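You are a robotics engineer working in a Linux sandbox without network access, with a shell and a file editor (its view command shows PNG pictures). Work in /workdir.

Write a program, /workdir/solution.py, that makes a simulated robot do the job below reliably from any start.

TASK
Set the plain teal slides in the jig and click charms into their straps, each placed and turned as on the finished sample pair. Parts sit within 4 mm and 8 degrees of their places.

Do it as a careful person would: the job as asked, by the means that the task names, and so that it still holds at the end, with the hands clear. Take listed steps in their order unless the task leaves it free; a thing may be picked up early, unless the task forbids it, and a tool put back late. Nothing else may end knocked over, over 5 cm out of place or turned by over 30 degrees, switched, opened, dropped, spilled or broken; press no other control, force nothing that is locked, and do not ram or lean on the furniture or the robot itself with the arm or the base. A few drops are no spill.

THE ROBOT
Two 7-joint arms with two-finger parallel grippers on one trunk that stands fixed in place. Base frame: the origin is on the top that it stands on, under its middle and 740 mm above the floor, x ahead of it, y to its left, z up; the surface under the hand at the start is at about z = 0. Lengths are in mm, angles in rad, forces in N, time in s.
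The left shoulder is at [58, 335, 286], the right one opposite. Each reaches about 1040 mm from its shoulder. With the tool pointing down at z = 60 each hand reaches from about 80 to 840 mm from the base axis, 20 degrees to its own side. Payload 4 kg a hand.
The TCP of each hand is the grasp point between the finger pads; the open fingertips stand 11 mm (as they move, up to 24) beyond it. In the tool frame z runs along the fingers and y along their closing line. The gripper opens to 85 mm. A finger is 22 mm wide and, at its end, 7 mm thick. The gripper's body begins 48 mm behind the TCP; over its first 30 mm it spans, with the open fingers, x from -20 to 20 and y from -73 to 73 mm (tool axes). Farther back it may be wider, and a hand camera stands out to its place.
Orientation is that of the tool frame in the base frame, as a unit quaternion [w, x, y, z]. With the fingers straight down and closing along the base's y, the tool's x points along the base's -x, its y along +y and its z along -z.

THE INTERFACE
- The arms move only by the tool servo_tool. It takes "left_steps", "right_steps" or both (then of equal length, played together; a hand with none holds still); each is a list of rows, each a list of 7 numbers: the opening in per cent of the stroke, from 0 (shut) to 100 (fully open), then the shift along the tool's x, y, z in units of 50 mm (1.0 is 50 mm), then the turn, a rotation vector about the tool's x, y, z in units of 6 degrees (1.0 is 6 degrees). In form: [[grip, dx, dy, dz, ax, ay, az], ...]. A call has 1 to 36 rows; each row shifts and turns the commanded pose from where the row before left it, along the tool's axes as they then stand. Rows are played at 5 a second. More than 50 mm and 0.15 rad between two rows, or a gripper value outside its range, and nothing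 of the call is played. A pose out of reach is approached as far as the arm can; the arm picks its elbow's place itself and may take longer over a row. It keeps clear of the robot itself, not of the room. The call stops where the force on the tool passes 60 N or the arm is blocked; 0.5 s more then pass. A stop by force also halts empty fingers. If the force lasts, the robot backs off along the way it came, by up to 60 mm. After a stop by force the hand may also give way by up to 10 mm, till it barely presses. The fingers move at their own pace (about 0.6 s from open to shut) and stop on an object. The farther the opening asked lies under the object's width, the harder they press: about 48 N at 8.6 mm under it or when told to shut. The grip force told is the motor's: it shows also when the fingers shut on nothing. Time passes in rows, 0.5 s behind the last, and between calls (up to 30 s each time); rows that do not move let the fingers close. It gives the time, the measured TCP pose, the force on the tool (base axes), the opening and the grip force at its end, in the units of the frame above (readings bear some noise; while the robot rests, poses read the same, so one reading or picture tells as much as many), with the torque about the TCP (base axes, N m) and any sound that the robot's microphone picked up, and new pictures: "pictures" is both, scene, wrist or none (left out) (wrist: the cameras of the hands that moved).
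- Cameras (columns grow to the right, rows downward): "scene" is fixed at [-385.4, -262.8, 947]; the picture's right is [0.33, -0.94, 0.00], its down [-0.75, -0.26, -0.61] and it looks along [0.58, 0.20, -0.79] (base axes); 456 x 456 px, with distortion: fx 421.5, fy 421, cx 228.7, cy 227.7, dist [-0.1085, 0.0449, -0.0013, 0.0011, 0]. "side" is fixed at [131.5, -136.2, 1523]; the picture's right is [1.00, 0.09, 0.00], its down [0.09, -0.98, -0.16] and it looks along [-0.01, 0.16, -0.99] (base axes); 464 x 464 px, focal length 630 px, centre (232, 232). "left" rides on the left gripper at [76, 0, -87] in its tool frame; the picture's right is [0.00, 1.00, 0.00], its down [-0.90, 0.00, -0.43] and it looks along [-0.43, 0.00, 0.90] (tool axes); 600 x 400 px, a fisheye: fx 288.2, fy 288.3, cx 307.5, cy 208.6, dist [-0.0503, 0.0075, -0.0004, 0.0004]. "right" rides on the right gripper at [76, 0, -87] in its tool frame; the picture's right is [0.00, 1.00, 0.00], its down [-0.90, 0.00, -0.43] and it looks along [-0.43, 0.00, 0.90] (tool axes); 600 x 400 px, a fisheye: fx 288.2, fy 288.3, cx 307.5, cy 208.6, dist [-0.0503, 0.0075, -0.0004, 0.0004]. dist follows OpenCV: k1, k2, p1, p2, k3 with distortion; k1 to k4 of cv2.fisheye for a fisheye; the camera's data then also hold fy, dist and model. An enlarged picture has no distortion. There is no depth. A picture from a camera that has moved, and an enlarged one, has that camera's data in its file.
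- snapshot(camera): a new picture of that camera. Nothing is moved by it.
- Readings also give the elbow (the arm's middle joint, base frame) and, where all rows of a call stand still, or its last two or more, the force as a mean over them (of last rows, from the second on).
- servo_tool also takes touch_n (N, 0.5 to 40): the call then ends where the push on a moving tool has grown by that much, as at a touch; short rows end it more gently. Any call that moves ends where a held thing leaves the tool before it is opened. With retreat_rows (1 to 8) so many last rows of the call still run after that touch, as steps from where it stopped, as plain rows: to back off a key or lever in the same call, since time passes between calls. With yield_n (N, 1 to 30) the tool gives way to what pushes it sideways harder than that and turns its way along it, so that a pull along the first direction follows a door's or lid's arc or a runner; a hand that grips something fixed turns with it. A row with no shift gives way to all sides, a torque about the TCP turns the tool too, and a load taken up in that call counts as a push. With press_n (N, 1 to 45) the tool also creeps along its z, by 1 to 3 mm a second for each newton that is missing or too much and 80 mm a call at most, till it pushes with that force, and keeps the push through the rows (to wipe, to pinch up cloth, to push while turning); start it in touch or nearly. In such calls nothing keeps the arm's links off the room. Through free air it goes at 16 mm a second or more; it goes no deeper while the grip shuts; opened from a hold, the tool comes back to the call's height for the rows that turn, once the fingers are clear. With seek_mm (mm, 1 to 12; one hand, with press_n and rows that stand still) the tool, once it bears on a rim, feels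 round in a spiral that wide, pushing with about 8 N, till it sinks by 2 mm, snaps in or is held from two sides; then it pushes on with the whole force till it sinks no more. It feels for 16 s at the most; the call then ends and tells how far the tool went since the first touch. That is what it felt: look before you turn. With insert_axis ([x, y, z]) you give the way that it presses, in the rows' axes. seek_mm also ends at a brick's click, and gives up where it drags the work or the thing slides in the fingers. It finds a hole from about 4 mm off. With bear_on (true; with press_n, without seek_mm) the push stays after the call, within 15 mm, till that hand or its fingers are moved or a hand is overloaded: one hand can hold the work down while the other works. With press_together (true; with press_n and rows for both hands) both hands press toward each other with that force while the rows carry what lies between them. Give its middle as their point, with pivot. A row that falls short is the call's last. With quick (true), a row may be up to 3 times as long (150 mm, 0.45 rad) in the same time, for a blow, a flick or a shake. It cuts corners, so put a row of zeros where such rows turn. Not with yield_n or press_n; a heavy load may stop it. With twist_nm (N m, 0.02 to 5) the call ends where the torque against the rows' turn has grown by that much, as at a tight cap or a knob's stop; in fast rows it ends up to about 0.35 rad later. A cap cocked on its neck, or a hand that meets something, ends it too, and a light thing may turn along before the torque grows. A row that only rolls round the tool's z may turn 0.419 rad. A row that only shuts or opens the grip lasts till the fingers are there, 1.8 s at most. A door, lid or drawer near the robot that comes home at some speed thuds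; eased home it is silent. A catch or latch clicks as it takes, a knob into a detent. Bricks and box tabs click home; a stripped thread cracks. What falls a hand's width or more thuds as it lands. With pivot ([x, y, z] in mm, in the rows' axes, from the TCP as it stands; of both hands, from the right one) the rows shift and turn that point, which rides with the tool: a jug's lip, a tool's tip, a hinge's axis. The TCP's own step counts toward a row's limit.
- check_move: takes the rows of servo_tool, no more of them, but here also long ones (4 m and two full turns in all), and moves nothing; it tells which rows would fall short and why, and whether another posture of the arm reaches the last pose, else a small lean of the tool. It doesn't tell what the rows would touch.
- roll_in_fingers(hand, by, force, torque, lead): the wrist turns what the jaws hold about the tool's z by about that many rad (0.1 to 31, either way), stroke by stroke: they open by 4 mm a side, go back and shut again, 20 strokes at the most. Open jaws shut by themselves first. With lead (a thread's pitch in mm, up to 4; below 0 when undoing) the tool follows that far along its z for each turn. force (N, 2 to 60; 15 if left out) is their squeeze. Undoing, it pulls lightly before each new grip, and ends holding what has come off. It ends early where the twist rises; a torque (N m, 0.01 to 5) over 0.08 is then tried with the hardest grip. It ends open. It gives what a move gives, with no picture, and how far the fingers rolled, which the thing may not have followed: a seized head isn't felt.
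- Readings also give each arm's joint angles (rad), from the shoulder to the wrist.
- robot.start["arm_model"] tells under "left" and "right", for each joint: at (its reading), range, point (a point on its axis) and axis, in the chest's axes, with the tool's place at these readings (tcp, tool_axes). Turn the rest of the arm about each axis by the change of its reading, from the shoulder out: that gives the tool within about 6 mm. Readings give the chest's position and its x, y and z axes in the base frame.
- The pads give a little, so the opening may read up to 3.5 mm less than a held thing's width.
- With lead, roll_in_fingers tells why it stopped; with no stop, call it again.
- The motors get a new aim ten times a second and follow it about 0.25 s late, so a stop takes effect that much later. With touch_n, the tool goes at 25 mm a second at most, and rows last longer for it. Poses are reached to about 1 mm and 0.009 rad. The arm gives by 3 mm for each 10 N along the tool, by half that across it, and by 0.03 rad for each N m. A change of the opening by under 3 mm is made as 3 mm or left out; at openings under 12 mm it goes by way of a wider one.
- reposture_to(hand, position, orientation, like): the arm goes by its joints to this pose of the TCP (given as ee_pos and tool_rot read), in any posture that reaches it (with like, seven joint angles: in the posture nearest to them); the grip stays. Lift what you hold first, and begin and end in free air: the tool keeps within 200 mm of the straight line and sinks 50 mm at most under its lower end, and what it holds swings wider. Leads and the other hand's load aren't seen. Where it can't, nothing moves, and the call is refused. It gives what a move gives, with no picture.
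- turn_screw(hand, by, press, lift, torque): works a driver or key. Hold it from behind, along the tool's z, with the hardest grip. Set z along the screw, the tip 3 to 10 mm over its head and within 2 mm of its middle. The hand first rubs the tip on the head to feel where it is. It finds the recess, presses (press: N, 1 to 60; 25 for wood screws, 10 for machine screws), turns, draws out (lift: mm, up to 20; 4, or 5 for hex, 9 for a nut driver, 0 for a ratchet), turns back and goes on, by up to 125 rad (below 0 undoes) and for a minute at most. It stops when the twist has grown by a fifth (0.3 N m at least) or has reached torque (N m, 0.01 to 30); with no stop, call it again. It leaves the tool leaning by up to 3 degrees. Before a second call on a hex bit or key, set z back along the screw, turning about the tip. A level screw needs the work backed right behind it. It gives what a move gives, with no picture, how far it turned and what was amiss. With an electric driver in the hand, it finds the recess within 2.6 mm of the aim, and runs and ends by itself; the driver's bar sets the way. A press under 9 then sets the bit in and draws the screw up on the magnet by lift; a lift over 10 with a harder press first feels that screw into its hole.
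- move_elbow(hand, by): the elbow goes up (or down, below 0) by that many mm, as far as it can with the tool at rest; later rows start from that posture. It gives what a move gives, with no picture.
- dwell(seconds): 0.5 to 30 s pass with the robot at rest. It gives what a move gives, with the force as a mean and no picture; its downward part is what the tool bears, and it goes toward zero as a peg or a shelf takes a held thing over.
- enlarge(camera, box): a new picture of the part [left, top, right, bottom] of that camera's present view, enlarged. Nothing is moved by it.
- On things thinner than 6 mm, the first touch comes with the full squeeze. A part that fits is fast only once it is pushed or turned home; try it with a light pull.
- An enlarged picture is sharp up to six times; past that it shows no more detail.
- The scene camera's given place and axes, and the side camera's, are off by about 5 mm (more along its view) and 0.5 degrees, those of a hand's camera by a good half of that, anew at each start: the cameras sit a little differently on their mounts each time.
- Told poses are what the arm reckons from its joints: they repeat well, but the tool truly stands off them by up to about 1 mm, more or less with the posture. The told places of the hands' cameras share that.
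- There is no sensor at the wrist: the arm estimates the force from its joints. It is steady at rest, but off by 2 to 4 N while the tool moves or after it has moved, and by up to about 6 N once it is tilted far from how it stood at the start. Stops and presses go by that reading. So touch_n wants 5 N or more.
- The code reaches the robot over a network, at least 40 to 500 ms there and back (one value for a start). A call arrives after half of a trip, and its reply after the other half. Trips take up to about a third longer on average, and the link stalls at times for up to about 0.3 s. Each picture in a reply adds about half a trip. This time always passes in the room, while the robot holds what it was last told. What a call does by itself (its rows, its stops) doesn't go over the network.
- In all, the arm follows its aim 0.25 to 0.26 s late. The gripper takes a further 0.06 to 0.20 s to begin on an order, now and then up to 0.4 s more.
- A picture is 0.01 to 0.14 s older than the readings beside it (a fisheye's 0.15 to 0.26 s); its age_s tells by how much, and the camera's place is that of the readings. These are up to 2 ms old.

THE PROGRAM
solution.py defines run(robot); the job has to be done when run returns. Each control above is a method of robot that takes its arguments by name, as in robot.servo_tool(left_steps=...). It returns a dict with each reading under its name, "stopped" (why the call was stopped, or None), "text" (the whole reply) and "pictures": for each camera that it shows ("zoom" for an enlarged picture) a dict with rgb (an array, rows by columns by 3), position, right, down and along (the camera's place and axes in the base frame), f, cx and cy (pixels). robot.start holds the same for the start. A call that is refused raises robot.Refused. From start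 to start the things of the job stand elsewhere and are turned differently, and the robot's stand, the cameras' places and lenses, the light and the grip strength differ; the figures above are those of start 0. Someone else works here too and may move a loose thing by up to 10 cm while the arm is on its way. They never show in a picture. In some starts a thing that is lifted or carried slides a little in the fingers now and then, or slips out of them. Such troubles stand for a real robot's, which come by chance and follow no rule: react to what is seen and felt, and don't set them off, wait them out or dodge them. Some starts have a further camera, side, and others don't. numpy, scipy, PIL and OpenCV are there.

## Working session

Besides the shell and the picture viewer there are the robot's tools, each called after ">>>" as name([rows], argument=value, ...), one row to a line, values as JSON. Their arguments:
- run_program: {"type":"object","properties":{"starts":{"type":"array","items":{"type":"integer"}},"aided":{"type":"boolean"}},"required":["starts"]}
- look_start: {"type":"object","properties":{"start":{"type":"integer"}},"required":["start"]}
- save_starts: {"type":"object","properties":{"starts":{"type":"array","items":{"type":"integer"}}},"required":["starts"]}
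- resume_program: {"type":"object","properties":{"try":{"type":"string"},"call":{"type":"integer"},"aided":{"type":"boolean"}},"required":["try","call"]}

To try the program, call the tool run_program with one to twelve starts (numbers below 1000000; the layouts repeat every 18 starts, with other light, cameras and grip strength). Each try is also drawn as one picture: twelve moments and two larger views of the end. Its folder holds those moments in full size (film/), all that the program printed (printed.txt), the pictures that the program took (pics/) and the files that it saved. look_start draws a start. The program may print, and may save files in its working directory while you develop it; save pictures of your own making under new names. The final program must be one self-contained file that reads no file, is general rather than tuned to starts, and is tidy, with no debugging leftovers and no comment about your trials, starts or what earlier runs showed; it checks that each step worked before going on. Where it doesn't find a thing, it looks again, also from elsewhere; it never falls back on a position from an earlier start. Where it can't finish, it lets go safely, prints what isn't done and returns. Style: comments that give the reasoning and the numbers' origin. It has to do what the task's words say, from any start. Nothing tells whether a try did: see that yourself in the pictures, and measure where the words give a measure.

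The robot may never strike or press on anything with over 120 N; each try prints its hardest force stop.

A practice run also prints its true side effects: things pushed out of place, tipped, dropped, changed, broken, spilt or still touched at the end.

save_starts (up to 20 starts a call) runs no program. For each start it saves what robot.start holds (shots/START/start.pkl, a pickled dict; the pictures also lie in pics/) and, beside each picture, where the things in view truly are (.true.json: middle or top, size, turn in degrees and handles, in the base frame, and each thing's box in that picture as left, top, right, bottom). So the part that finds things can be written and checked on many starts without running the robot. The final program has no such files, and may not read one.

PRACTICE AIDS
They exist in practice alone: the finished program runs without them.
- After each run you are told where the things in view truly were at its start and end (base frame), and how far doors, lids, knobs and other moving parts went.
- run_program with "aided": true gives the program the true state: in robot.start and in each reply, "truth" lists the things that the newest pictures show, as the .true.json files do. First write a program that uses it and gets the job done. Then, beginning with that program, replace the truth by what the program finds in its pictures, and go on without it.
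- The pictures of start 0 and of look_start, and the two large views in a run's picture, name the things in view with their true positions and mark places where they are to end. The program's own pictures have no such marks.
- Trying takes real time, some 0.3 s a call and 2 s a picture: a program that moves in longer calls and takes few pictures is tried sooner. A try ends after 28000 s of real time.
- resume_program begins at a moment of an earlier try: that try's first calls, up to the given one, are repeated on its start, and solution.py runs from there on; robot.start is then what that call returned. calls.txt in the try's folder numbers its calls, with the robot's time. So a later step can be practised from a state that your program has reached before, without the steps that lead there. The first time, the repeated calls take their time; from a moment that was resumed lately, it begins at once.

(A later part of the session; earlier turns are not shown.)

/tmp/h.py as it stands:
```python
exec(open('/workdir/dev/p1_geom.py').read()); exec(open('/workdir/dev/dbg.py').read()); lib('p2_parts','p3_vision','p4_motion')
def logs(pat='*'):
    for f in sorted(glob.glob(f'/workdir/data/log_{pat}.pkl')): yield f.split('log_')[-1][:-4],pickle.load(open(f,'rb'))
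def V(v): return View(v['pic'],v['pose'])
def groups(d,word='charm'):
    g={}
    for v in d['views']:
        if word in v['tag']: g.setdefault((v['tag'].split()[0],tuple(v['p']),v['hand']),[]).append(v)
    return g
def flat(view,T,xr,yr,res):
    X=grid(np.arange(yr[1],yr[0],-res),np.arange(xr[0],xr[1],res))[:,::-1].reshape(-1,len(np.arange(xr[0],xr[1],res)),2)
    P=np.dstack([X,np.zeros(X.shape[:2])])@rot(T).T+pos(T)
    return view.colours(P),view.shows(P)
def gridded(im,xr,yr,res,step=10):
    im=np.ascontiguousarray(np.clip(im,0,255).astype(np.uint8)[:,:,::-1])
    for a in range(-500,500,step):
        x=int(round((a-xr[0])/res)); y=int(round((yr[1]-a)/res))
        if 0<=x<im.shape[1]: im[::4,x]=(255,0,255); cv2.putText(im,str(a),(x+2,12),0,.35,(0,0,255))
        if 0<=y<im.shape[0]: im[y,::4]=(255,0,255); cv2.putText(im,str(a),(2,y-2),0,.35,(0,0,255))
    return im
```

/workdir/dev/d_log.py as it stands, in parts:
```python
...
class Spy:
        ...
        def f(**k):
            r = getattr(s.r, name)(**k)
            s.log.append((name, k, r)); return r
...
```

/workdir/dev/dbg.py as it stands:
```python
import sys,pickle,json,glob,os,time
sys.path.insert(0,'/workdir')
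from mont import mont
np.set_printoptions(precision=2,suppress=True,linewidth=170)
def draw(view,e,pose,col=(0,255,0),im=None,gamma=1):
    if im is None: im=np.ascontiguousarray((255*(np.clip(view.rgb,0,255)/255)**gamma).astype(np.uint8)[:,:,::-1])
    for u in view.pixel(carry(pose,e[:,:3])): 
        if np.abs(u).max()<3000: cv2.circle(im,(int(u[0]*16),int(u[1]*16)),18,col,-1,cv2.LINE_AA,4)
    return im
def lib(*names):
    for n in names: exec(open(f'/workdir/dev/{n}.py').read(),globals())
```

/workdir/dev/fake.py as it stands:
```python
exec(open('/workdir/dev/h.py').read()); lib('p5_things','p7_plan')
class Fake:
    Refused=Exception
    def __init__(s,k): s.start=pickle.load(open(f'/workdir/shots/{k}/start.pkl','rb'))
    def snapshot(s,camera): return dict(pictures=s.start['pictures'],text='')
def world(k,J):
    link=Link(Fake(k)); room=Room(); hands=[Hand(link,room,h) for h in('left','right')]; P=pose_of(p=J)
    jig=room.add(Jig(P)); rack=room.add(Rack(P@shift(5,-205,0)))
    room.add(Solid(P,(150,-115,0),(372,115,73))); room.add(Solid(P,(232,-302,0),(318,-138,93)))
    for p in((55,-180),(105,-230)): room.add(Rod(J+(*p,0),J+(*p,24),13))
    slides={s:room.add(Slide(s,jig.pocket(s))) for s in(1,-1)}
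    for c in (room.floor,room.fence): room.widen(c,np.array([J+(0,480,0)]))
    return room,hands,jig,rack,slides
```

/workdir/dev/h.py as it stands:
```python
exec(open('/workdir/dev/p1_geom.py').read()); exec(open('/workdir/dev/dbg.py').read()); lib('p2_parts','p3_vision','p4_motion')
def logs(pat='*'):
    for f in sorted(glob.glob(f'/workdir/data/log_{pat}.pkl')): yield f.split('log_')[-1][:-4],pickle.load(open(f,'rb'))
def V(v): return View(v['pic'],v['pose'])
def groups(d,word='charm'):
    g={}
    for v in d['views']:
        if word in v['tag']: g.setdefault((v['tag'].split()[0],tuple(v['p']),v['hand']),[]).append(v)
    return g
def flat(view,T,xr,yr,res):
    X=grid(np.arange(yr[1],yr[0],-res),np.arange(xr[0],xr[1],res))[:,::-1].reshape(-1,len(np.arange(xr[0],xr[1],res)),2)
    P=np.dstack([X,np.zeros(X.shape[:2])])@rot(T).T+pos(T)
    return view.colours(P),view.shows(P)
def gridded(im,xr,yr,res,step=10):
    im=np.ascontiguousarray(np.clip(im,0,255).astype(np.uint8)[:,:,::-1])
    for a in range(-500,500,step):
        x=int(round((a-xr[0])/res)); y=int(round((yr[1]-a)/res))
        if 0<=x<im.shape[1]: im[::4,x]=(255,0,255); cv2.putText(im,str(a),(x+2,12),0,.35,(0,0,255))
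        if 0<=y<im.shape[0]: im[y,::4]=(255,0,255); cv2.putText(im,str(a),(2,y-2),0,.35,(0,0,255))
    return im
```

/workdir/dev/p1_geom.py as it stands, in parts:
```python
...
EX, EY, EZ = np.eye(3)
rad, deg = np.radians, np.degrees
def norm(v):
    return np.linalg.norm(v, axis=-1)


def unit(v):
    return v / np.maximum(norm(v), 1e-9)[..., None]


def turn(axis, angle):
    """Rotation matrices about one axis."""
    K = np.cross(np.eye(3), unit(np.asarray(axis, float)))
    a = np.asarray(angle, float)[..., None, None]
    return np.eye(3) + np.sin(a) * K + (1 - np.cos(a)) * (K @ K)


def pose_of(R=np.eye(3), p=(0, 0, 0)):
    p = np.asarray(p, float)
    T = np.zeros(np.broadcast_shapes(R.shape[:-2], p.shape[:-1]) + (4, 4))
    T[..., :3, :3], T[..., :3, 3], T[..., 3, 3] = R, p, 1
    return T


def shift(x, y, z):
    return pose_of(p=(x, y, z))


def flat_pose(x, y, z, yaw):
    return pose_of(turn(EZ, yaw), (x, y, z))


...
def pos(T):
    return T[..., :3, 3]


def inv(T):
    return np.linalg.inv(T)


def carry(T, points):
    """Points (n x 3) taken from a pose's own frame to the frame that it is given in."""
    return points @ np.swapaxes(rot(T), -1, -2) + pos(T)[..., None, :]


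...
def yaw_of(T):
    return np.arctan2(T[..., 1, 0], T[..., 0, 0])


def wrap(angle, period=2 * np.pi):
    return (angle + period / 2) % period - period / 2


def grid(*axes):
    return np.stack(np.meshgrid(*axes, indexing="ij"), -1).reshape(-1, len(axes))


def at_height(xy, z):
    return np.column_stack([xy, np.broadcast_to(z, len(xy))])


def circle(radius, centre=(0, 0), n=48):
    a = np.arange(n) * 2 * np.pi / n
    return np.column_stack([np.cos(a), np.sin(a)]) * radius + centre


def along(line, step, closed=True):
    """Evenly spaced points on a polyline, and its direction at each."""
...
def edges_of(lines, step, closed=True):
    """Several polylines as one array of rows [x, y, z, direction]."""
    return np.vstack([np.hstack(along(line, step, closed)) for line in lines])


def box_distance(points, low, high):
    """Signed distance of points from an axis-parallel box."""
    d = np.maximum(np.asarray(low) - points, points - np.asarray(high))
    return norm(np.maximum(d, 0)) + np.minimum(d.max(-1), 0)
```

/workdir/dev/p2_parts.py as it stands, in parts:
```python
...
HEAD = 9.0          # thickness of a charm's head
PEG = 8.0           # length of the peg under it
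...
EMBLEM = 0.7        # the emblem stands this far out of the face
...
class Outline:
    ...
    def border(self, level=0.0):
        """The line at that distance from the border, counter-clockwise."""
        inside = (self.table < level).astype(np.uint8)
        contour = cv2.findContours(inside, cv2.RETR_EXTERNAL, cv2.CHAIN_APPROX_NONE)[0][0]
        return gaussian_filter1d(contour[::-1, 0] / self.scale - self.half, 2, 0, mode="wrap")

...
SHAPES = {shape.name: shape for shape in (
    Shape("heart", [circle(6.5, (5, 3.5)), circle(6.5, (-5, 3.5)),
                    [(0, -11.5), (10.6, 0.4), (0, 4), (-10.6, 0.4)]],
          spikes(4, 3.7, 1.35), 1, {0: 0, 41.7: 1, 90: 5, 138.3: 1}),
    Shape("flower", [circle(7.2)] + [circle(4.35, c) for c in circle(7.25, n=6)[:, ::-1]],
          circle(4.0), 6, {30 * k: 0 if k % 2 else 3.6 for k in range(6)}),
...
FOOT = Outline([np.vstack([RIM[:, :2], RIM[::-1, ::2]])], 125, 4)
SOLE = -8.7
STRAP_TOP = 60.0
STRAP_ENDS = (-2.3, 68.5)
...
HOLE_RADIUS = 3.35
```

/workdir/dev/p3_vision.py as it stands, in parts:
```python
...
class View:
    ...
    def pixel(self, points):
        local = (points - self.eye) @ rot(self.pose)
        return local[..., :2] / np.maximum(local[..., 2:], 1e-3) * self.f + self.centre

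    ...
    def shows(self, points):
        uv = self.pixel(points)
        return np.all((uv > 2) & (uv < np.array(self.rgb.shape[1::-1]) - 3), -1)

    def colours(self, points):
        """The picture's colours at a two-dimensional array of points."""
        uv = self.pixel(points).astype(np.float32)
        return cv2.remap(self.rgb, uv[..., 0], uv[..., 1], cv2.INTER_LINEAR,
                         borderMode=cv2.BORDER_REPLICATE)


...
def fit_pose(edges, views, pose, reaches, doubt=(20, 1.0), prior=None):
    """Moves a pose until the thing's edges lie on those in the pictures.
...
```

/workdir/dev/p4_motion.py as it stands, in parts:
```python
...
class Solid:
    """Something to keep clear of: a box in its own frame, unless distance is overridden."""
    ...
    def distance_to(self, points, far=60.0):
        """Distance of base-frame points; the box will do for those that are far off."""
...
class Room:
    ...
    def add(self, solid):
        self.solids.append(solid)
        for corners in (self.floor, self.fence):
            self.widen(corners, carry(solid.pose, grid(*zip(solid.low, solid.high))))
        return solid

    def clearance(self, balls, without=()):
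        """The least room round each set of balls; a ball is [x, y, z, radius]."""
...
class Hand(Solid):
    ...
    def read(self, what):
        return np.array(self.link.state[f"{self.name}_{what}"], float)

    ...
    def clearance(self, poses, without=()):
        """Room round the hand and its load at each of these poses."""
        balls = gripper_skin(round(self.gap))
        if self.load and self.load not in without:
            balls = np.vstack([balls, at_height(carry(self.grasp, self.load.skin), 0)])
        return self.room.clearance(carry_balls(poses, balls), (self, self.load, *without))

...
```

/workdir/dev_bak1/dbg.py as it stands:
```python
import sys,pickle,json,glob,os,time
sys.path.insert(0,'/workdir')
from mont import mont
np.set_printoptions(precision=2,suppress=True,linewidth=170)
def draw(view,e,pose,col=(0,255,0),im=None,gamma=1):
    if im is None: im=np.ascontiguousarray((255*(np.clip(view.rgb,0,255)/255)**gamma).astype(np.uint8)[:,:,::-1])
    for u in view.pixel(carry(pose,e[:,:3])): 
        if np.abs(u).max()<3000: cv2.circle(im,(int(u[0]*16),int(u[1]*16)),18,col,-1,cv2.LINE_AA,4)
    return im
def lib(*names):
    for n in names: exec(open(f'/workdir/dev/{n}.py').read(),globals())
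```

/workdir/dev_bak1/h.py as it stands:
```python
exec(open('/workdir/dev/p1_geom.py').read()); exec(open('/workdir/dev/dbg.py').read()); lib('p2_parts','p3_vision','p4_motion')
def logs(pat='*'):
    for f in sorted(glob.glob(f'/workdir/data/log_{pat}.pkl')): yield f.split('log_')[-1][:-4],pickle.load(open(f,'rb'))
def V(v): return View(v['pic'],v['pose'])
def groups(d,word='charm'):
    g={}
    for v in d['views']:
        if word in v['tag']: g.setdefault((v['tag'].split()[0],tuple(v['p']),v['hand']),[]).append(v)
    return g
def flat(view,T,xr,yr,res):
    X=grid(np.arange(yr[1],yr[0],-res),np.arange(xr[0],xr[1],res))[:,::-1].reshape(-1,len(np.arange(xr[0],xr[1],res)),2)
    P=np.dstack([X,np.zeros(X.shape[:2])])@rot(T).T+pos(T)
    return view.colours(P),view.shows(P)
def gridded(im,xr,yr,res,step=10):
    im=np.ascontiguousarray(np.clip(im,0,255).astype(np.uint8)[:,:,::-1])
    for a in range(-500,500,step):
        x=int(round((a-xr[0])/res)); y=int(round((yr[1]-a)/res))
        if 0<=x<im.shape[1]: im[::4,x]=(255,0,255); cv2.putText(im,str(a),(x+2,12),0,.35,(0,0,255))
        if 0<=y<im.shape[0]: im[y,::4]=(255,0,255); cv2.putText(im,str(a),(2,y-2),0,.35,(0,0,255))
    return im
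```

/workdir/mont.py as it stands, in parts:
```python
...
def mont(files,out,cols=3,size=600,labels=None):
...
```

View /tmp/a.png

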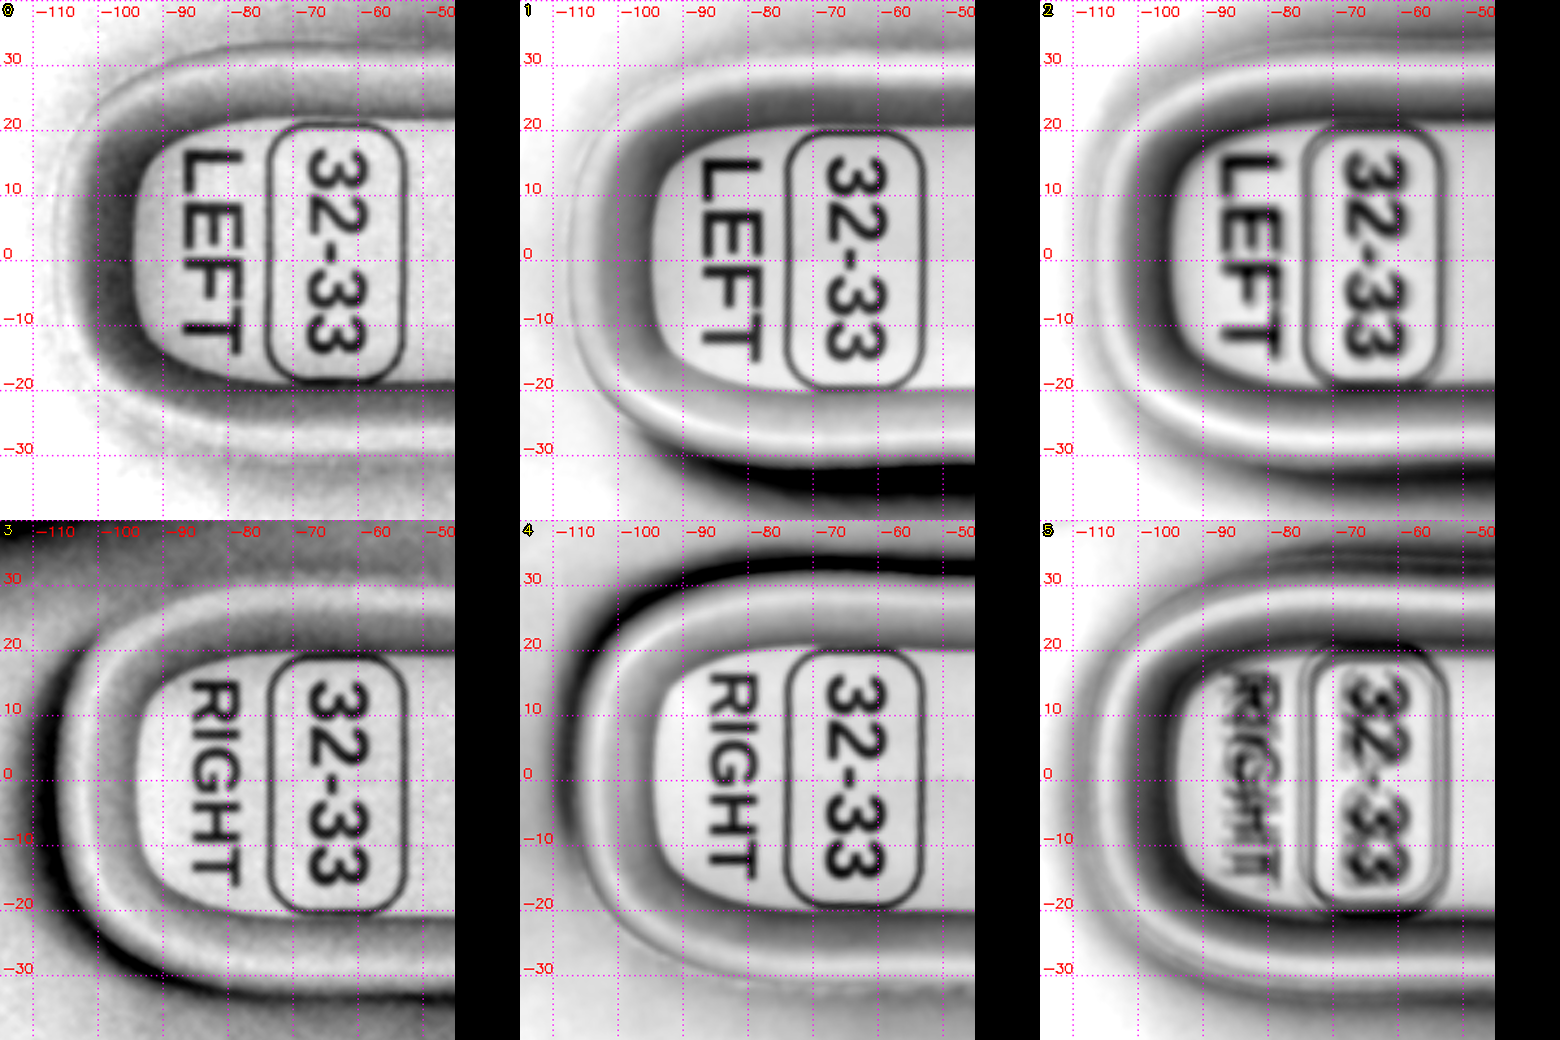

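```bash
cd /workdir && cat > dev/p5_things.py <<'E'


# ---------------------------------------------------------------------------------------------
# The things of the job: their bulk, and the edges that they show
# ---------------------------------------------------------------------------------------------

def rectangle(x, y):
    return np.array([(x, y), (-x, y), (-x, -y), (x, -y)])


def rings(centres, radius):
    return edges_of([at_height(circle(radius), 0) + centre for centre in centres], 0.8)


class Charm(Solid):
    def __init__(self, shape, pose):
        super().__init__(pose, (-13, -13, -PEG), (13, 13, HEAD + EMBLEM))
        self.shape, self.skin = shape, shape.skin
        self.distance, self.edges = shape.distance, shape.edges
        self.name = f"{shape.name} charm"


class Slide(Solid):
    FEET = {1: "LEFT", -1: "RIGHT"}     # by side: the sign of y in the jig's frame
    FOOTBED, LIP = 21.0, 28.0

    def __init__(self, pose, side=1):
        super().__init__(pose, (-108, -44, 0), (108, 44, STRAP_TOP))
        self.side, self.name = side, f"{self.FEET[side].lower()} slide"
        self.sole, heading = along(FOOT.border(SOLE) * (1, side), 3)
        self.outward = unit(heading[:, ::-1] * (side, -side))
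        self.skin = np.vstack([at_height(self.sole[::4], z) for z in (0, self.LIP)])
        self.strap = np.vstack([rings(HOLES, HOLE_RADIUS),
                                edges_of([at_height([(x, -28), (x, 28)], STRAP_TOP)
                                          for x in STRAP_ENDS], 2, closed=False)])

    def distance(self, points):
        inward = FOOT.distance(points[:, :2] * (1, self.side)) - SOLE
        top = np.where(inward < -12, self.FOOTBED, self.LIP)
        strap = box_distance(points, (STRAP_ENDS[0], -44, 0), (STRAP_ENDS[1], 44, STRAP_TOP))
        return np.minimum(np.maximum(inward, points[:, 2] - top), strap)

    def edges(self, view, pose):
        """The sole's outline is its rounded lip, or its foot where the wall faces the camera."""
        eye = carry(inv(pose), view.eye[None])[0]
        facing = np.sum(self.outward * (eye[:2] - self.sole), 1) > 0
        sole = np.column_stack([self.sole, np.where(facing, 5, 23),
                                at_height(self.outward[:, ::-1] * (-1, 1), 0)])
        x_at_strap = sole[:, 0] + (eye[0] - sole[:, 0]) * (STRAP_TOP - sole[:, 2]) / (eye[2] - sole[:, 2])
        spans = np.sort([sole[:, 0], x_at_strap], 0)
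        return np.vstack([self.strap, sole[(spans[1] < STRAP_ENDS[0] - 5) | (spans[0] > STRAP_ENDS[1] + 5)]])

    def read_foot(self, view):
        """The side, from the word that is printed across the heel (32 by 8 mm)."""
        place = at_height(grid(np.arange(-74, -91, -0.25), np.arange(21, -21, -0.25)), self.FOOTBED)
        ink = -view.colours(carry(self.pose, place).reshape(68, -1, 3))[..., 1]
        ink -= cv2.GaussianBlur(ink, (0, 0), 10)

        def likeness(word):
            letters = cv2.putText(np.zeros((120, 400), np.uint8), word, (10, 90), 0, 3, 255, 11)
            x, y, w, h = cv2.boundingRect(letters)
            letters = cv2.resize(letters[y:y + h, x:x + w], (128, 32), interpolation=cv2.INTER_AREA)
            return cv2.matchTemplate(ink, letters.astype(np.float32), cv2.TM_CCOEFF_NORMED).max()

        self.scores = [likeness(w) for w in self.FEET.values()]
        return max(self.FEET, key=lambda side: likeness(self.FEET[side]))


class Jig(Solid):
    """A 9 mm board with a 5 mm rim round each pocket; x towards the toes."""

    TOP, RIM_TOP, RIM_WIDTH, POCKET = 9.0, 14.0, 7.0, 53.0

    def __init__(self, pose):
        super().__init__(pose, (-122, -120, 0), (122, 120, self.RIM_TOP))

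    def rims(self, level):
        return [at_height((FOOT.border(level) + (0, self.POCKET)) * (1, side), self.RIM_TOP)
                for side in Slide.FEET]

    def edges(self, *_):
        return edges_of([at_height(rectangle(*self.high[:2]), self.TOP),
                         *self.rims(0), *self.rims(-self.RIM_WIDTH)], 4)

    def pocket(self, side):
        return self.pose @ shift(0, side * self.POCKET, self.TOP)

    def distance(self, points):
        xy = np.column_stack([points[:, 0], np.abs(points[:, 1]) - self.POCKET])
        rim = np.abs(FOOT.distance(xy) + self.RIM_WIDTH / 2) - self.RIM_WIDTH / 2
        return np.minimum(box_distance(points, self.low, (*self.high[:2], self.TOP)),
                          np.maximum(rim, points[:, 2] - self.RIM_TOP))


class Rack(Solid):
    """A block with ten holes, in which a charm stands upright."""

    TOP = 14.0
    HOLES = at_height(grid(np.arange(-100, 101, 50), (-25, 25)), TOP)

    def __init__(self, pose):
        super().__init__(pose, (-128, -55, 0), (128, 55, self.TOP))

    def edges(self, *_):
        return np.vstack([edges_of([at_height(rectangle(*self.high[:2]), self.TOP)], 4),
                          rings(self.HOLES, 3.6)])


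class Sign(Solid):
    """A tent card.  Only its red word stands out, so this covers it facing either way."""

    def __init__(self, pose):
        super().__init__(pose, (-86, -52, 0), (86, 52, 95))

    def distance(self, points):
        slope = 0.94 * (np.abs(points[:, 1]) - self.high[1]) + 0.34 * points[:, 2]
        return np.maximum(super().distance(points), slope)
E
cat > /tmp/t1.py <<'E'
exec(open('/workdir/dev/h.py').read()); lib('p5_things')
for k,d in logs('007*'):
    for v in d['views']:
        w=V(v)
        if v['tag'].startswith('plain'):
            t=[t for t in d['truth'] if t['name']==v['tag']][-1]; side=1 if 'left' in v['tag'] else -1
            T=flat_pose(*t['centre'][:2],0,rad(t['yaw']+90)); L=[(side,T)]
        elif v['tag']=='samples': L=[(s,pose_of(p=d['J']+(265,53*s,3))) for s in (1,-1)]
        else: continue
        for side,T in L:
            out=[]
            for s in (1,-1):
                S=Slide(T,s); S.pose,sh=fit_pose(S.edges,[w],T,(6,3,2,1,1),((10,10,2),(.001,.001,.1))); out.append(round(sh,2))
                if s==side: r=S.read_foot(w); msg=(pos(inv(T)@S.pose),deg(wrap(yaw_of(S.pose)-yaw_of(T))).round(1),r==side,np.round(S.scores,2))
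            print(k,v['tag'][:7],side,out,*msg)
E
python /tmp/t1.py
```

```text
007_start1 plain t 1 [np.float64(0.84), np.float64(0.81)] [-0.03  0.76 -2.63] -0.5 True [0.84 0.16]
007_start1 plain t -1 [np.float64(0.81), np.float64(0.84)] [ 0.83 -0.28 -3.26] -0.0 True [0.28 0.83]
007_start1 samples 1 [np.float64(0.43), np.float64(0.45)] [-1.9   1.32 -2.36] 0.1 True [0.84 0.17]
007_start1 samples -1 [np.float64(0.52), np.float64(0.53)] [-1.89  1.1  -2.72] -0.3 True [0.26 0.83]
007_start10 plain t 1 [np.float64(0.83), np.float64(0.77)] [-0.59 -0.43 -3.12] -0.1 True [0.84 0.15]
007_start10 plain t -1 [np.float64(0.73), np.float64(0.84)] [-0.01  0.02 -3.81] -0.6 True [0.26 0.82]
007_start10 samples 1 [np.float64(0.45), np.float64(0.4)] [ 1.12 -1.03 -2.34] -0.5 True [0.84 0.15]
007_start10 samples -1 [np.float64(0.36), np.float64(0.47)] [ 0.78  0.86 -2.47] 0.7 True [0.26 0.82]
007_start12 plain t 1 [np.float64(0.69), np.float64(0.65)] [-0.05  0.89 -3.64] -0.1 True [0.85 0.16]
007_start12 plain t -1 [np.float64(0.75), np.float64(0.86)] [-1.99 -0.4  -2.37] 0.2 True [0.26 0.82]
007_start12 samples 1 [np.float64(0.38), np.float64(0.42)] [ 0.91 -0.38 -3.27] -0.5 True [0.85 0.17]
007_start12 samples -1 [np.float64(0.38), np.float64(0.36)] [ 0.72 -0.02 -3.53] -0.3 True [0.28 0.82]
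007_start14 plain t 1 [np.float64(0.83), np.float64(0.79)] [ 0.04 -0.71 -2.42] 0.0 True [0.84 0.16]
007_start14 plain t -1 [np.float64(0.82), np.float64(0.84)] [ 0.25  0.48 -2.75] -0.3 True [0.27 0.82]
007_start14 samples 1 [np.float64(0.36), np.float64(0.47)] [ 0.17 -0.6  -2.51] 0.9 True [0.85 0.16]
007_start14 samples -1 [np.float64(0.38), np.float64(0.41)] [ 0.25 -0.62 -2.86] 0.7 True [0.26 0.81]
007_start15 plain t 1 [np.float64(0.76), np.float64(0.79)] [ 1.04  1.64 -3.37] 0.0 True [0.85 0.2 ]
007_start15 plain t -1 [np.float64(0.79), np.float64(0.81)] [ 0.32 -0.16 -3.32] -0.4 True [0.27 0.82]
007_start15 samples 1 [np.float64(0.42), np.float64(0.46)] [ 0.88  0.21 -3.33] 0.1 True [0.85 0.16]
007_start15 samples -1 [np.float64(0.41), np.float64(0.38)] [ 0.82 -0.39 -3.22] -0.4 True [0.27 0.81]
007_start17 plain t 1 [np.float64(0.76), np.float64(0.7)] [-0.44  0.55 -2.71] 0.2 True [0.84 0.15]
007_start17 plain t -1 [np.float64(0.82), np.float64(0.84)] [ 0.54 -0.62 -2.25] 0.2 True [0.26 0.83]
007_start17 samples 1 [np.float64(0.45), np.float64(0.49)] [-0.46  0.3  -2.64] -0.0 True [0.83 0.15]
007_start17 samples -1 [np.float64(0.44), np.float64(0.41)] [-0.71 -0.66 -2.48] -0.7 True [0.27 0.82]
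007_start7 plain t 1 [np.float64(0.85), np.float64(0.79)] [-1.16  0.61 -1.97] 0.3 True [0.84 0.15]
007_start7 plain t -1 [np.float64(0.8), np.float64(0.79)] [-0.73  0.4  -2.33] -0.4 True [0.28 0.82]
007_start7 samples 1 [np.float64(0.44), np.float64(0.48)] [-1.47  0.94 -1.99] 0.2 True [0.84 0.16]
007_start7 samples -1 [np.float64(0.54), np.float64(0.51)] [-1.11  0.76 -2.12] -0.1 True [0.27 0.83]
007_start9 plain t 1 [np.float64(0.81), np.float64(0.79)] [ 0.18  1.06 -2.99] 0.6 True [0.84 0.15]
007_start9 plain t -1 [np.float64(0.76), np.float64(0.87)] [-1.26 -0.42 -3.24] 0.3 True [0.24 0.83]
007_start9 samples 1 [np.float64(0.56), np.float64(0.49)] [-0.42  1.44 -3.62] 0.3 True [0.85 0.16]
007_start9 samples -1 [np.float64(0.45), np.float64(0.48)] [-0.36  0.36 -3.47] -0.8 True [0.28 0.82]
```

```bash
cd /workdir && cat > dev/p6a.py <<'E'


# ---------------------------------------------------------------------------------------------
# Finding things.  Colour and size suggest a place; a close look then has to confirm it.
# ---------------------------------------------------------------------------------------------

def colour(hue=(-60, 300), saturation=(0, 1), brightness=(0.3, 9)):
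    """A test for a range of colours; white, and brightness 1, are those of the table."""
    return lambda *hsv: np.all([(low <= c) & (c <= high) for c, (low, high)
                                in zip(hsv, (hue, saturation, brightness))], 0)


def creased(hue, saturation, brightness):
    """Narrow shadows: all that shows of a white charm that lies face down on a white table."""
    return brightness < 0.88 * cv2.morphologyEx(brightness, cv2.MORPH_CLOSE, np.ones((7, 7)))


# How a thing looks from above: its colour, its size, and the height at which that shows.
Cue = namedtuple("Cue", "test size z")
JIG_CUE = Cue(colour((25, 46), (0.22, 0.56)), (244, 240), Jig.TOP)
RACK_CUE = Cue(colour(saturation=(0, 0.3), brightness=(0.22, 0.6)), (256, 110), Rack.TOP)
SLIDE_CUE = Cue(colour((150, 200), (0.28, 1)), (216, 84), 30)
SIGN_CUE = Cue(colour((-25, 15), (0.15, 1), (0.4, 9)), (124, 24), 68)
CHARM_CUES = {"heart": [Cue(colour((-12, 9), (0.58, 1), (0.42, 9)), (16, 16), 10)],
              "fish": [Cue(colour((10, 29), (0.58, 1)), (14, 14), 10)],
              "star": [Cue(colour((36, 58), (0.56, 1)), (16, 16), 10)],
              "flower": [Cue(colour((27, 44), (0.5, 1), (0.6, 9)), (6, 6), 16),
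                         Cue(colour(saturation=(0, 0.15), brightness=(0.9, 9)), (18, 18), 12),
                         Cue(creased, (30, 30), 8)]}


@lru_cache(maxsize=None)
def matches(view, cue):
    """Rows [score, x, y, yaw], the best first: the cue's colour inside its size, less that round it."""
    cell = 2 if cue.size[0] < 50 else 4
    xs, ys = np.arange(-200, 900, cell), np.arange(-900, 900, cell)
    places = at_height(grid(xs, ys), cue.z).reshape(len(xs), len(ys), 3)
    darkest = view.rgb.min(2)
    white = np.median(view.rgb[darkest >= np.percentile(darkest, 60)], 0)
    plan = view.colours(places) / white * view.shows(places)[..., None]
    hue, saturation, brightness = cv2.split(cv2.cvtColor(plan.astype(np.float32), cv2.COLOR_RGB2HSV))
    mask = cue.test((hue + 60) % 360 - 60, saturation, brightness).astype(np.float32)
    half = np.array(cue.size) / 2
    n = int((norm(half) + 12) / cell)
    offsets = grid(*[np.arange(-n, n + 1) * cell] * 2)
    yaws, scores = rad(np.arange(0, 180, 5) if cell == 4 else [0]), []
    for yaw in yaws:
        d = box_distance(offsets @ turn(EZ, yaw)[:2, :2], -half, half).reshape(2 * n + 1, -1)
        inside, around = d <= 0, (d > 3) & (d < 12)
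        scores.append(cv2.filter2D(mask, -1, inside / inside.sum() - around / around.sum()))
    best = np.max(scores, 0)
    rows = np.column_stack([best.ravel(), grid(xs, ys), yaws[np.argmax(scores, 0)].ravel()])
    rows = rows[((best > 0.12) & (best == cv2.dilate(best, np.ones((5, 5))))).ravel()]
    return rows[np.argsort(-rows[:, 0])[:40]]
E
cat > /tmp/t1.py <<'E'
exec(open('/workdir/dev/h.py').read()); lib('p5_things','p6a')
for k,d in logs():
    J=d['J']; print(k)
    w=V([v for v in d['views'] if v['tag']=='over'][0])
    for name,cue in (('jig',JIG_CUE),('rack',RACK_CUE),('slide',SLIDE_CUE),('sign',SIGN_CUE)):
        t0=time.time(); m=matches(w,cue).copy(); m[:,1:3]-=J[:2]; m[:,3]=deg(m[:,3])
        out=[]
        for r in m:
            if all(norm(r[1:3]-o[1:3])>60 for o in out): out.append(r)
        print('  ',name,round(time.time()-t0,2),' '.join('%.2f(%d,%d,%d)'%tuple(r) for r in out[:6]))
E
python /tmp/t1.py
```

```text
006_start13
   jig 0.83 0.80(0,-3,90) 0.38(-16,-499,40)
   rack 0.63 0.91(8,-203,0) 0.61(484,277,145) 0.59(292,465,14) 0.54(-300,1,10) 0.53(-76,-203,0) 0.48(-440,173,90)
   slide 0.57 0.80(-40,217,0) 0.72(-16,377,5) 0.64(264,49,5) 0.55(236,-51,175) 0.44(188,41,5) 0.33(-60,429,70)
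   sign 0.67 0.77(200,97,5) 0.69(200,-83,175) 0.63(184,5,5) 0.58(272,-223,90) 0.49(280,97,175) 0.32(52,-543,45)
006_start2
   jig 0.73 0.77(-2,3,90) 0.35(-6,119,5) 0.33(-6,-113,175) 0.28(18,-509,130) 0.28(-34,-469,10)
   rack 0.58 0.93(6,-205,0) 0.66(-510,-301,0) 0.55(222,-629,165) 0.53(-378,-121,160) 0.52(562,-313,5) 0.50(-502,-89,0)
   slide 0.5 0.76(-86,363,40) 0.73(-54,175,160) 0.64(258,55,0) 0.49(198,39,14) 0.47(230,-53,5) 0.41(-78,443,140)
   sign 0.56 0.76(190,-117,175) 0.65(170,-25,5) 0.58(270,-217,90) 0.52(230,-29,170) 0.49(186,67,10) 0.36(302,7,65)
007_start1
   jig 0.64 0.81(-2,3,0) 0.64(14,-809,10) 0.36(2,-481,25)
   rack 0.55 0.95(6,-201,0) 0.57(-502,-533,0) 0.56(-354,-257,5) 0.55(554,-893,130) 0.55(-262,-541,59) 0.48(274,-541,110)
   slide 0.51 0.69(262,59,0) 0.67(262,-53,5) 0.50(194,51,5) 0.48(194,-49,0) 0.29(294,3,90) 0.21(254,119,85)
   sign 0.55 0.76(190,-105,175) 0.65(182,75,5) 0.63(170,-13,175) 0.61(270,-217,90) 0.59(270,-105,5) 0.42(230,-25,165)
007_start10
   jig 0.71 0.77(-2,3,0) 0.38(-14,-509,140)
   rack 0.64 0.90(6,-201,0) 0.64(442,335,145) 0.61(218,511,14) 0.51(-342,47,10) 0.50(-442,227,90) 0.50(-502,259,0)
   slide 0.5 0.78(-86,219,40) 0.60(258,55,10) 0.52(258,-61,165) 0.47(194,-45,170) 0.46(190,43,10) 0.28(-146,231,105)
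   sign 0.6 0.78(190,103,5) 0.63(170,11,5) 0.59(190,-77,170) 0.59(270,-221,90) 0.30(266,107,5) 0.28(238,-9,145)
007_start12
   jig 0.82 0.79(0,-1,0) 0.35(-8,-117,175) 0.33(-8,115,5) 0.32(-44,-469,130) 0.32(-32,-529,65)
   rack 0.64 0.70(4,-201,0) 0.59(484,471,135) 0.53(280,635,14) 0.51(-304,159,0) 0.51(-84,-197,175) 0.44(628,27,145)
   slide 0.53 0.79(40,331,175) 0.78(24,191,170) 0.64(264,-53,0) 0.53(252,47,0) 0.48(184,55,175) 0.46(184,-45,170)
   sign 0.59 0.79(196,115,5) 0.65(180,23,5) 0.56(268,-225,90) 0.46(180,-65,170) 0.30(344,3,130) 0.29(248,-5,130)
007_start14
   jig 0.69 0.80(2,-1,90) 0.38(-14,-513,50)
   rack 0.55 0.80(6,-205,0) 0.57(382,303,125) 0.55(210,479,10) 0.55(-362,47,14) 0.53(270,503,25) 0.51(-442,227,90)
   slide 0.47 0.79(-58,191,10) 0.78(-50,399,130) 0.57(262,59,10) 0.51(258,-61,165) 0.45(194,-49,170) 0.44(190,67,175)
   sign 0.64 0.74(194,107,5) 0.59(270,-221,90) 0.58(194,-77,170) 0.57(162,11,5) 0.30(274,107,175) 0.21(238,-9,145)
007_start15
   jig 0.65 0.75(4,1,90) 0.38(-12,-531,155) 0.38(-8,-471,25)
   rack 0.58 0.95(8,-199,0) 0.57(-316,1,10) 0.56(296,485,14) 0.55(596,-39,55) 0.53(-380,-11,5) 0.49(492,313,130)
   slide 0.49 0.79(-48,217,175) 0.71(64,397,50) 0.64(264,57,175) 0.55(236,-47,175) 0.45(188,45,5) 0.34(12,277,85)
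   sign 0.56 0.73(200,97,5) 0.60(172,5,5) 0.60(200,-83,175) 0.48(272,-219,90) 0.45(280,97,175) 0.33(36,-555,45)
007_start17
   jig 0.76 0.79(2,-3,90) 0.38(-14,-515,50)
   rack 0.63 0.89(6,-207,0) 0.63(-506,189,0) 0.59(466,253,145) 0.55(-350,1,5) 0.55(266,445,10) 0.54(126,621,55)
   slide 0.56 0.78(-6,409,75) 0.68(22,205,14) 0.64(266,53,175) 0.56(10,469,75) 0.48(262,-47,175) 0.45(194,45,5)
   sign 0.62 0.74(190,-83,175) 0.69(190,97,5) 0.63(270,-219,90) 0.58(142,41,90) 0.56(142,-27,90) 0.35(274,97,175)
007_start7
   jig 0.86 0.77(-2,-1,0) 0.39(-22,-813,170) 0.35(-2,-705,170) 0.35(-6,-113,175)
   rack 0.83 0.95(6,-209,0) 0.54(-510,-437,5) 0.53(-346,-253,0) 0.51(218,-737,160) 0.49(-438,-153,85) 0.47(294,-733,55)
   slide 0.74 0.73(-66,171,165) 0.66(262,-57,175) 0.62(258,55,10) 0.60(-122,383,50) 0.48(198,39,14) 0.45(194,-69,5)
   sign 0.8 0.73(190,-129,175) 0.58(170,-37,175) 0.51(270,-129,5) 0.37(298,-1,65) 0.32(38,-589,45) 0.30(270,-253,85)
007_start9
   jig 0.98 0.77(2,3,90) 0.32(-6,-113,175) 0.31(-6,115,5) 0.31(-30,-445,10)
   rack 0.82 0.91(10,-201,0) 0.64(-354,-33,175) 0.64(-510,-21,0) 0.58(454,-337,55) 0.56(542,-1,130) 0.56(-434,-25,175)
   slide 0.71 0.76(-34,379,25) 0.73(-42,187,175) 0.63(266,-53,175) 0.49(194,-61,5) 0.48(254,63,20) 0.44(190,51,5)
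   sign 0.8 0.77(194,-105,175) 0.64(270,-221,90) 0.63(274,-105,5) 0.60(194,79,10) 0.57(174,-13,5) 0.39(234,-25,165)
```

```bash
cd /workdir && cat > /tmp/t2.py <<'E'
exec(open('/workdir/dev/fake.py').read()); lib('p6a')
import itertools
for k,d in logs():
    J=d['J']; room,hands,jig,rack,slides=world(int(k.split('start')[1]),J)
    for s in slides.values(): room.solids.remove(s)
    room.solids=[s for s in room.solids if type(s) is not Solid or s.high[2]==107]
    for s in (1,-1):
        room.add(Solid(pose_of(p=J+(265,53*s,0)),(-108,-44,0),(108,44,30))); room.add(Solid(pose_of(p=J+(265,53*s,0)),(-3,-44,0),(70,44,75)))
    room.add(Sign(flat_pose(*(J[:2]+(270,-220)),0,np.pi/2)))
    tr=[(t['name'].split()[0],np.array(t['centre'])) for t in d['truth'] if t['name'].split()[0] in SHAPES]
    print(k)
    for tags in (('over',),('tile',)):
      ws=[V(v) for v in d['views'] if v['tag'] in tags]
      for kind,cues in CHARM_CUES.items():
        for ci,cue in enumerate(cues):
            c=[]
            for w in ws:
                for sc,x,y,_ in matches(w,cue):
                    p=np.array([x,y,cue.z])
                    if norm(p-J-(0,-150,0))>420 or x<-30: continue
                    line=p+unit(w.eye-p)*np.arange(0,130,6)[:,None]
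                    if room.clearance(at_height(line,0),(jig,rack,*hands)) <3 and min(s.distance_to(line).min() for s in room.solids if s not in (jig,rack,*hands))<3: continue
                    c.append((sc,p))
            c.sort(key=lambda a:-a[0]); out=[]
            for sc,p in c:
                if all(norm((p-o[1])[:2])>16 for o in out): out.append((sc,p))
            def lab(p):
                n,q=min(tr,key=lambda t:norm((t[1]-p)[:2])); dd=norm((q-p)[:2])
                return (n[:2].upper() if n==kind else n[:2])+'%d'%dd if dd<16 else '(%d,%d)'%tuple((p-J)[:2])
            print('  ',tags[0],kind,ci,' '.join('%.2f%s'%(sc,lab(p)) for sc,p in out[:5]))
    matches.cache_clear()
E
python /tmp/t2.py > /tmp/o.txt; grep -E "start|over" /tmp/o.txt
```

```text
Traceback (most recent call last):
  File "/tmp/t2.py", line 4, in <module>
    J=d['J']; room,hands,jig,rack,slides=world(int(k.split('start')[1]),J)
                                         ~~~~~^^^^^^^^^^^^^^^^^^^^^^^^^^^^
  File "<string>", line 11, in world
  File "<string>", line 29, in __init__
TypeError: unhashable type: 'numpy.ndarray'
```

```bash
cd /workdir && sed -i 's/Slide(s,jig.pocket(s))/Slide(jig.pocket(s),s)/' dev/fake.py && python /tmp/t2.py > /tmp/o.txt; grep -E "start|over" /tmp/o.txt
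```

```text
006_start13
   over heart 0 0.67HE2 0.65HE5
   over fish 0 0.98FI3 0.82FI5
   over star 0 0.76ST3 0.69ST3
   over flower 0 0.91(-26,-465) 0.86(86,-457) 0.85(22,-453) 0.83(40,-451) 0.83(58,-451)
   over flower 1 0.68(134,-541) 0.66(-130,-7) 0.63(222,-123) 0.58(144,-123) 0.57(98,235)
   over flower 2 0.48(40,-561) 0.46fi5 0.46(58,-1) 0.43(62,195)
006_start2
   over heart 0 0.40HE5
   over fish 0 0.86FI3 0.65FI5
   over star 0 0.33ST5 0.28ST2
   over flower 0 0.67(62,-531) 0.62(-32,-459) 0.62(-12,-457) 0.60(-74,-457) 0.60(-54,-459)
   over flower 1 0.68FL2 0.67(-138,-489) 0.63(-100,-133) 0.62(122,137) 0.57(216,-129)
   over flower 2 0.46(58,-451) 0.41(94,-529) 0.41(46,3) 0.41(64,3) 0.40FL2
007_start1
   over heart 0 0.73HE4 0.73HE3 0.33(364,-101)
   over fish 0 0.92FI6 0.80FI5
   over star 0 0.40ST1 0.33ST1
   over flower 0 0.95(28,-529) 0.92(60,-531) 0.89(-24,-457) 0.88(-78,-455) 0.87(-58,-457)
   over flower 1 0.78(-72,135) 0.77(-224,137) 0.67(-92,137) 0.65(-204,135) 0.65(134,-525)
   over flower 2 0.49he5 0.46(50,-453) 0.40(58,3) 0.40st5
007_start10
   over heart 0 0.52HE4 0.49HE4
   over fish 0 0.98FI5 0.91FI6
   over star 0 0.92ST5 0.62ST1
   over flower 0 0.89(-12,-461) 0.85(92,-455) 0.83(52,-449) 0.82(74,-449) 0.81(10,-455)
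   over flower 1 0.65(216,-121) 0.62(-68,139) 0.58(-132,-135) 0.57(138,-121) 0.55(206,-209)
   over flower 2 0.46(46,-559) 0.45(16,3) 0.42FL7 0.41(76,7) 0.40FL6
007_start12
   over heart 0 0.60HE1 0.46HE8
   over fish 0 0.83FI5 0.82FI1
   over star 0 0.63ST4 0.49ST1
   over flower 0 0.88(-108,-463) 0.87(72,-453) 0.80(38,-449) 0.79(-10,-459) 0.76(56,-451)
   over flower 1 0.76(154,-413) 0.75(190,-411) 0.73(68,-381) 0.70(68,-273) 0.69FL6
   over flower 2 0.46(12,3) 0.44st3 0.40(72,5) 0.40(42,229) 0.38(-8,-141)
007_start14
   over heart 0 0.54HE2 0.49HE6
   over fish 0 0.90FI5 0.88FI7
   over star 0 0.67ST1 0.58ST3
   over flower 0 0.91(88,-453) 0.90(-98,-459) 0.88(-22,-461) 0.83(40,-447) 0.83(10,-453)
   over flower 1 0.73FL4 0.69(130,-537) 0.63(-92,-273) 0.62(38,147) 0.61(218,-121)
   over flower 2 0.47(48,-557) 0.47fi3 0.44FL3 0.42(76,7) 0.40(18,5)
007_start15
   over heart 0 0.72HE5
   over fish 0 0.82FI8 0.67FI2
   over star 0 0.60ST1 0.31ST3
   over flower 0 0.90(74,-449) 0.86(54,-447) 0.67(-2,-457) 0.62(22,-449) 0.59(92,-453)
   over flower 1 0.70(134,-529) 0.68(-128,-3) 0.65(-12,-273) 0.65(-48,-273) 0.63(222,-121)
   over flower 2 0.50(46,-557) 0.41(46,191) 0.40(20,5) 0.40fi10 0.39(76,9)
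007_start17
   over heart 0 0.74HE5 0.63HE8
   over fish 0 0.96FI4 0.92FI2
   over star 0 0.72ST3 0.52ST5
   over flower 0 0.88(-104,-465) 0.87(-88,-461) 0.84(-78,-493) 0.84(94,-457) 0.83(-70,-463)
   over flower 1 0.73(-20,139) 0.71(326,-135) 0.59(224,-123) 0.57(-56,137) 0.57FL3
   over flower 2 0.50(122,215) 0.47(46,-559) 0.44(24,1) 0.40FL6 0.40(72,1)
007_start7
   over heart 0 0.60HE6 0.38HE3
   over fish 0 0.63FI4 0.61FI6
   over star 0 0.48ST3
   over flower 0 0.67(30,-457) 0.67(66,-459) 0.66(28,-531)
   over flower 1 0.78(-132,-17) 0.76(-86,-139) 0.64(-134,141) 0.63(392,-97) 0.62(364,-267)
   over flower 2 0.43(16,-3) 0.43he8 0.42FL2 0.42(60,103) 0.42(76,-3)
007_start9
   over heart 0 0.59HE4 0.58HE3 0.15(362,-109)
   over fish 0 0.73FI3 0.59FI4
   over star 0 0.41ST2 0.27ST3
   over flower 0 0.87(46,-447) 0.68(-18,-459) 0.65(-88,-479) 0.59(0,-457) 0.58(-34,-461)
   over flower 1 0.66(210,-131) 0.65(74,139) 0.64(52,-279) 0.61(70,-399) 0.61(140,-125)
   over flower 2 0.48(42,-551) 0.43(50,1) 0.42(90,-403) 0.42(136,-405) 0.41(-108,45)
```

```bash
cd /workdir && python - <<'E'
s=open('dev/p6a.py').read()
a=s.index('def creased'); b=s.index('# How a thing looks')
s=s[:a]+'''def island(hue, saturation, brightness):
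    """Bright, and too small for a 30 mm disc: a white charm stands out only by its shadow."""
    disc = cv2.getStructuringElement(cv2.MORPH_ELLIPSE, (15, 15))
    around = cv2.morphologyEx(brightness, cv2.MORPH_OPEN, disc)
    return (brightness > np.maximum(1.15 * around, 0.7)) & (cv2.blur(saturation, (7, 7)) < 0.3)


'''+s[b:]
a=s.index('"flower": [Cue'); b=s.index('@lru_cache')
s=s[:a]+'"flower": [Cue(island, (18, 18), 12)]}\n\n\n'+s[b:]
open('dev/p6a.py','w').write(s)
E
python /tmp/t2.py > /tmp/o.txt; grep -E "start|flower" /tmp/o.txt; grep -E "tile (heart|star|fish)" /tmp/o.txt | awk '{printf "%s | ", $0} NR%3==0 {print ""}' | sed 's/ *tile//g'
```

```text
006_start13
   over flower 0 0.96FL3 0.75(242,-123) 0.73(138,99) 0.72(136,-101) 0.70FL3
   tile flower 0 0.96FL1 0.82(8,-137) 0.80(-8,-139) 0.77(62,-137) 0.75(-136,-479)
006_start2
   over flower 0 0.95FL2 0.84(-100,-133) 0.81FL1 0.73(134,91) 0.71(134,57)
   tile flower 0 0.94FL2 0.86(398,-57) 0.85(58,-273) 0.85(80,137) 0.78(56,-365)
007_start1
   over flower 0 0.87(-134,-243) 0.83FL2 0.74FL4 0.74(-108,137) 0.73(24,133)
   tile flower 0 0.88FL2 0.86(238,-121) 0.85(136,-103) 0.82FL3 0.80(-286,-187)
007_start10
   over flower 0 0.82(100,-271) 0.81(240,-119) 0.77(134,-95) 0.75(42,-107) 0.70FL5
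   tile flower 0 0.94FL1 0.91FL2 0.84(108,-277) 0.80(38,89) 0.78(2,-131)
007_start12
   over flower 0 0.98FL6 0.90(28,143) 0.89FL7 0.81(238,-119) 0.77(134,-97)
   tile flower 0 0.96(-148,-251) 0.95FL0 0.90FL4 0.83(98,135) 0.81(-58,-137)
007_start14
   over flower 0 0.95FL2 0.86(-110,-269) 0.81(268,-119) 0.80(74,-271) 0.79(240,-119)
   tile flower 0 0.90(90,-279) 0.88(138,-109) 0.88FL3 0.85(48,-133) 0.84FL1
007_start15
   over flower 0 0.86(-28,-271) 0.80(242,-119) 0.79FL2 0.79(138,99) 0.74(260,-121)
   tile flower 0 0.96FL0 0.90FL2 0.78(242,-119) 0.77(-16,-139) 0.77(6,-135)
007_start17
   over flower 0 0.80FL2 0.78(242,-121) 0.75(136,-81) 0.70(272,-121) 0.69(136,-45)
   tile flower 0 0.94FL2 0.92(-54,141) 0.81(32,-141) 0.77(242,-121) 0.76(74,15)
007_start7
   over flower 0 0.97FL5 0.90FL3 0.75(-104,-139) 0.74(34,-549) 0.72(126,-141)
   tile flower 0 0.87(140,-523) 0.87(134,-135) 0.86FL1 0.84(98,147) 0.80(-62,135)
007_start9
   over flower 0 0.95FL3 0.85(102,-271) 0.84FL3 0.72(-132,-161) 0.71(106,-391)
   tile flower 0 0.98FL2 0.96FL2 0.92(400,-57) 0.83(50,137) 0.83(90,-137)
 heart 0 0.83HE4 0.78HE5 | fish 0 0.83FI5 0.82FI3 | star 0 0.78ST2 0.66ST1 | 
 heart 0 0.75HE1 0.65HE3 | fish 0 0.88FI1 0.84FI4 | star 0 0.73ST1 0.51ST2 | 
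 heart 0 0.81HE4 0.77HE5 0.17(154,19) | fish 0 0.93FI5 0.86FI5 | star 0 0.70ST1 0.65ST2 | 
 heart 0 0.81HE4 0.58HE1 | fish 0 0.96FI5 0.94FI3 | star 0 0.92ST5 0.69ST1 | 
 heart 0 0.83HE3 0.74HE2 | fish 0 0.78FI2 0.78FI2 | star 0 0.63ST2 0.52ST2 | 
 heart 0 0.78HE4 0.63HE2 | fish 0 0.93FI5 0.92FI5 | star 0 0.78ST1 0.77ST4 | 
 heart 0 0.65HE4 0.50HE2 0.14(366,-107) | fish 0 0.83FI4 0.79FI4 | star 0 0.57ST1 0.57ST1 | 
 heart 0 0.81HE5 0.70HE0 0.19(368,-107) | fish 0 0.95FI1 0.84FI3 | star 0 0.87ST3 0.62ST1 | 
 heart 0 0.79HE4 0.59HE3 | fish 0 0.86FI2 0.72FI4 | star 0 0.65ST1 | 
 heart 0 0.79HE2 0.76HE3 0.57(370,-105) 0.17(344,-111) | fish 0 0.86FI4 0.73FI1 | star 0 0.72ST2 0.57ST1 | 
```

```bash
cd /workdir && cat > /tmp/t3.py <<'E'
exec(open('/workdir/dev/fake.py').read()); lib('p6a')
def plan_of(view,c,z,cell,R):
    xs,ys=np.arange(c[0]-R,c[0]+R,cell),np.arange(c[1]-R,c[1]+R,cell)
    places = at_height(grid(xs, ys), z).reshape(len(xs), len(ys), 3)
    darkest = view.rgb.min(2)
    white = np.median(view.rgb[darkest >= np.percentile(darkest, 60)], 0)
    return view.colours(places) / white * view.shows(places)[..., None]
ims=[];tags=[]
for k,d in logs():
    J=d['J']
    for t in d['truth']:
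        if t['name'].startswith('flower'):
            p=np.array(t['centre']); ws=[V(v) for v in d['views'] if v['tag']=='tile']; ws=[w for w in ws if w.shows(p+np.array([[30,30,0],[-30,-30,0],[30,-30,0],[-30,30,0]])).all()]
            w=min(ws,key=lambda w:norm(w.pixel(p)-(300,200)))
            for w in (w,V([v for v in d['views'] if v['tag']=='over'][0])):
                ims.append(np.clip(plan_of(w,p,12,.5,40)*200,0,255).astype(np.uint8)[:,:,::-1]); tags.append(k[4:])
mont(ims,'/tmp/a.png',8,190,tags)
E
python /tmp/t3.py
```

```text
(no output)
```

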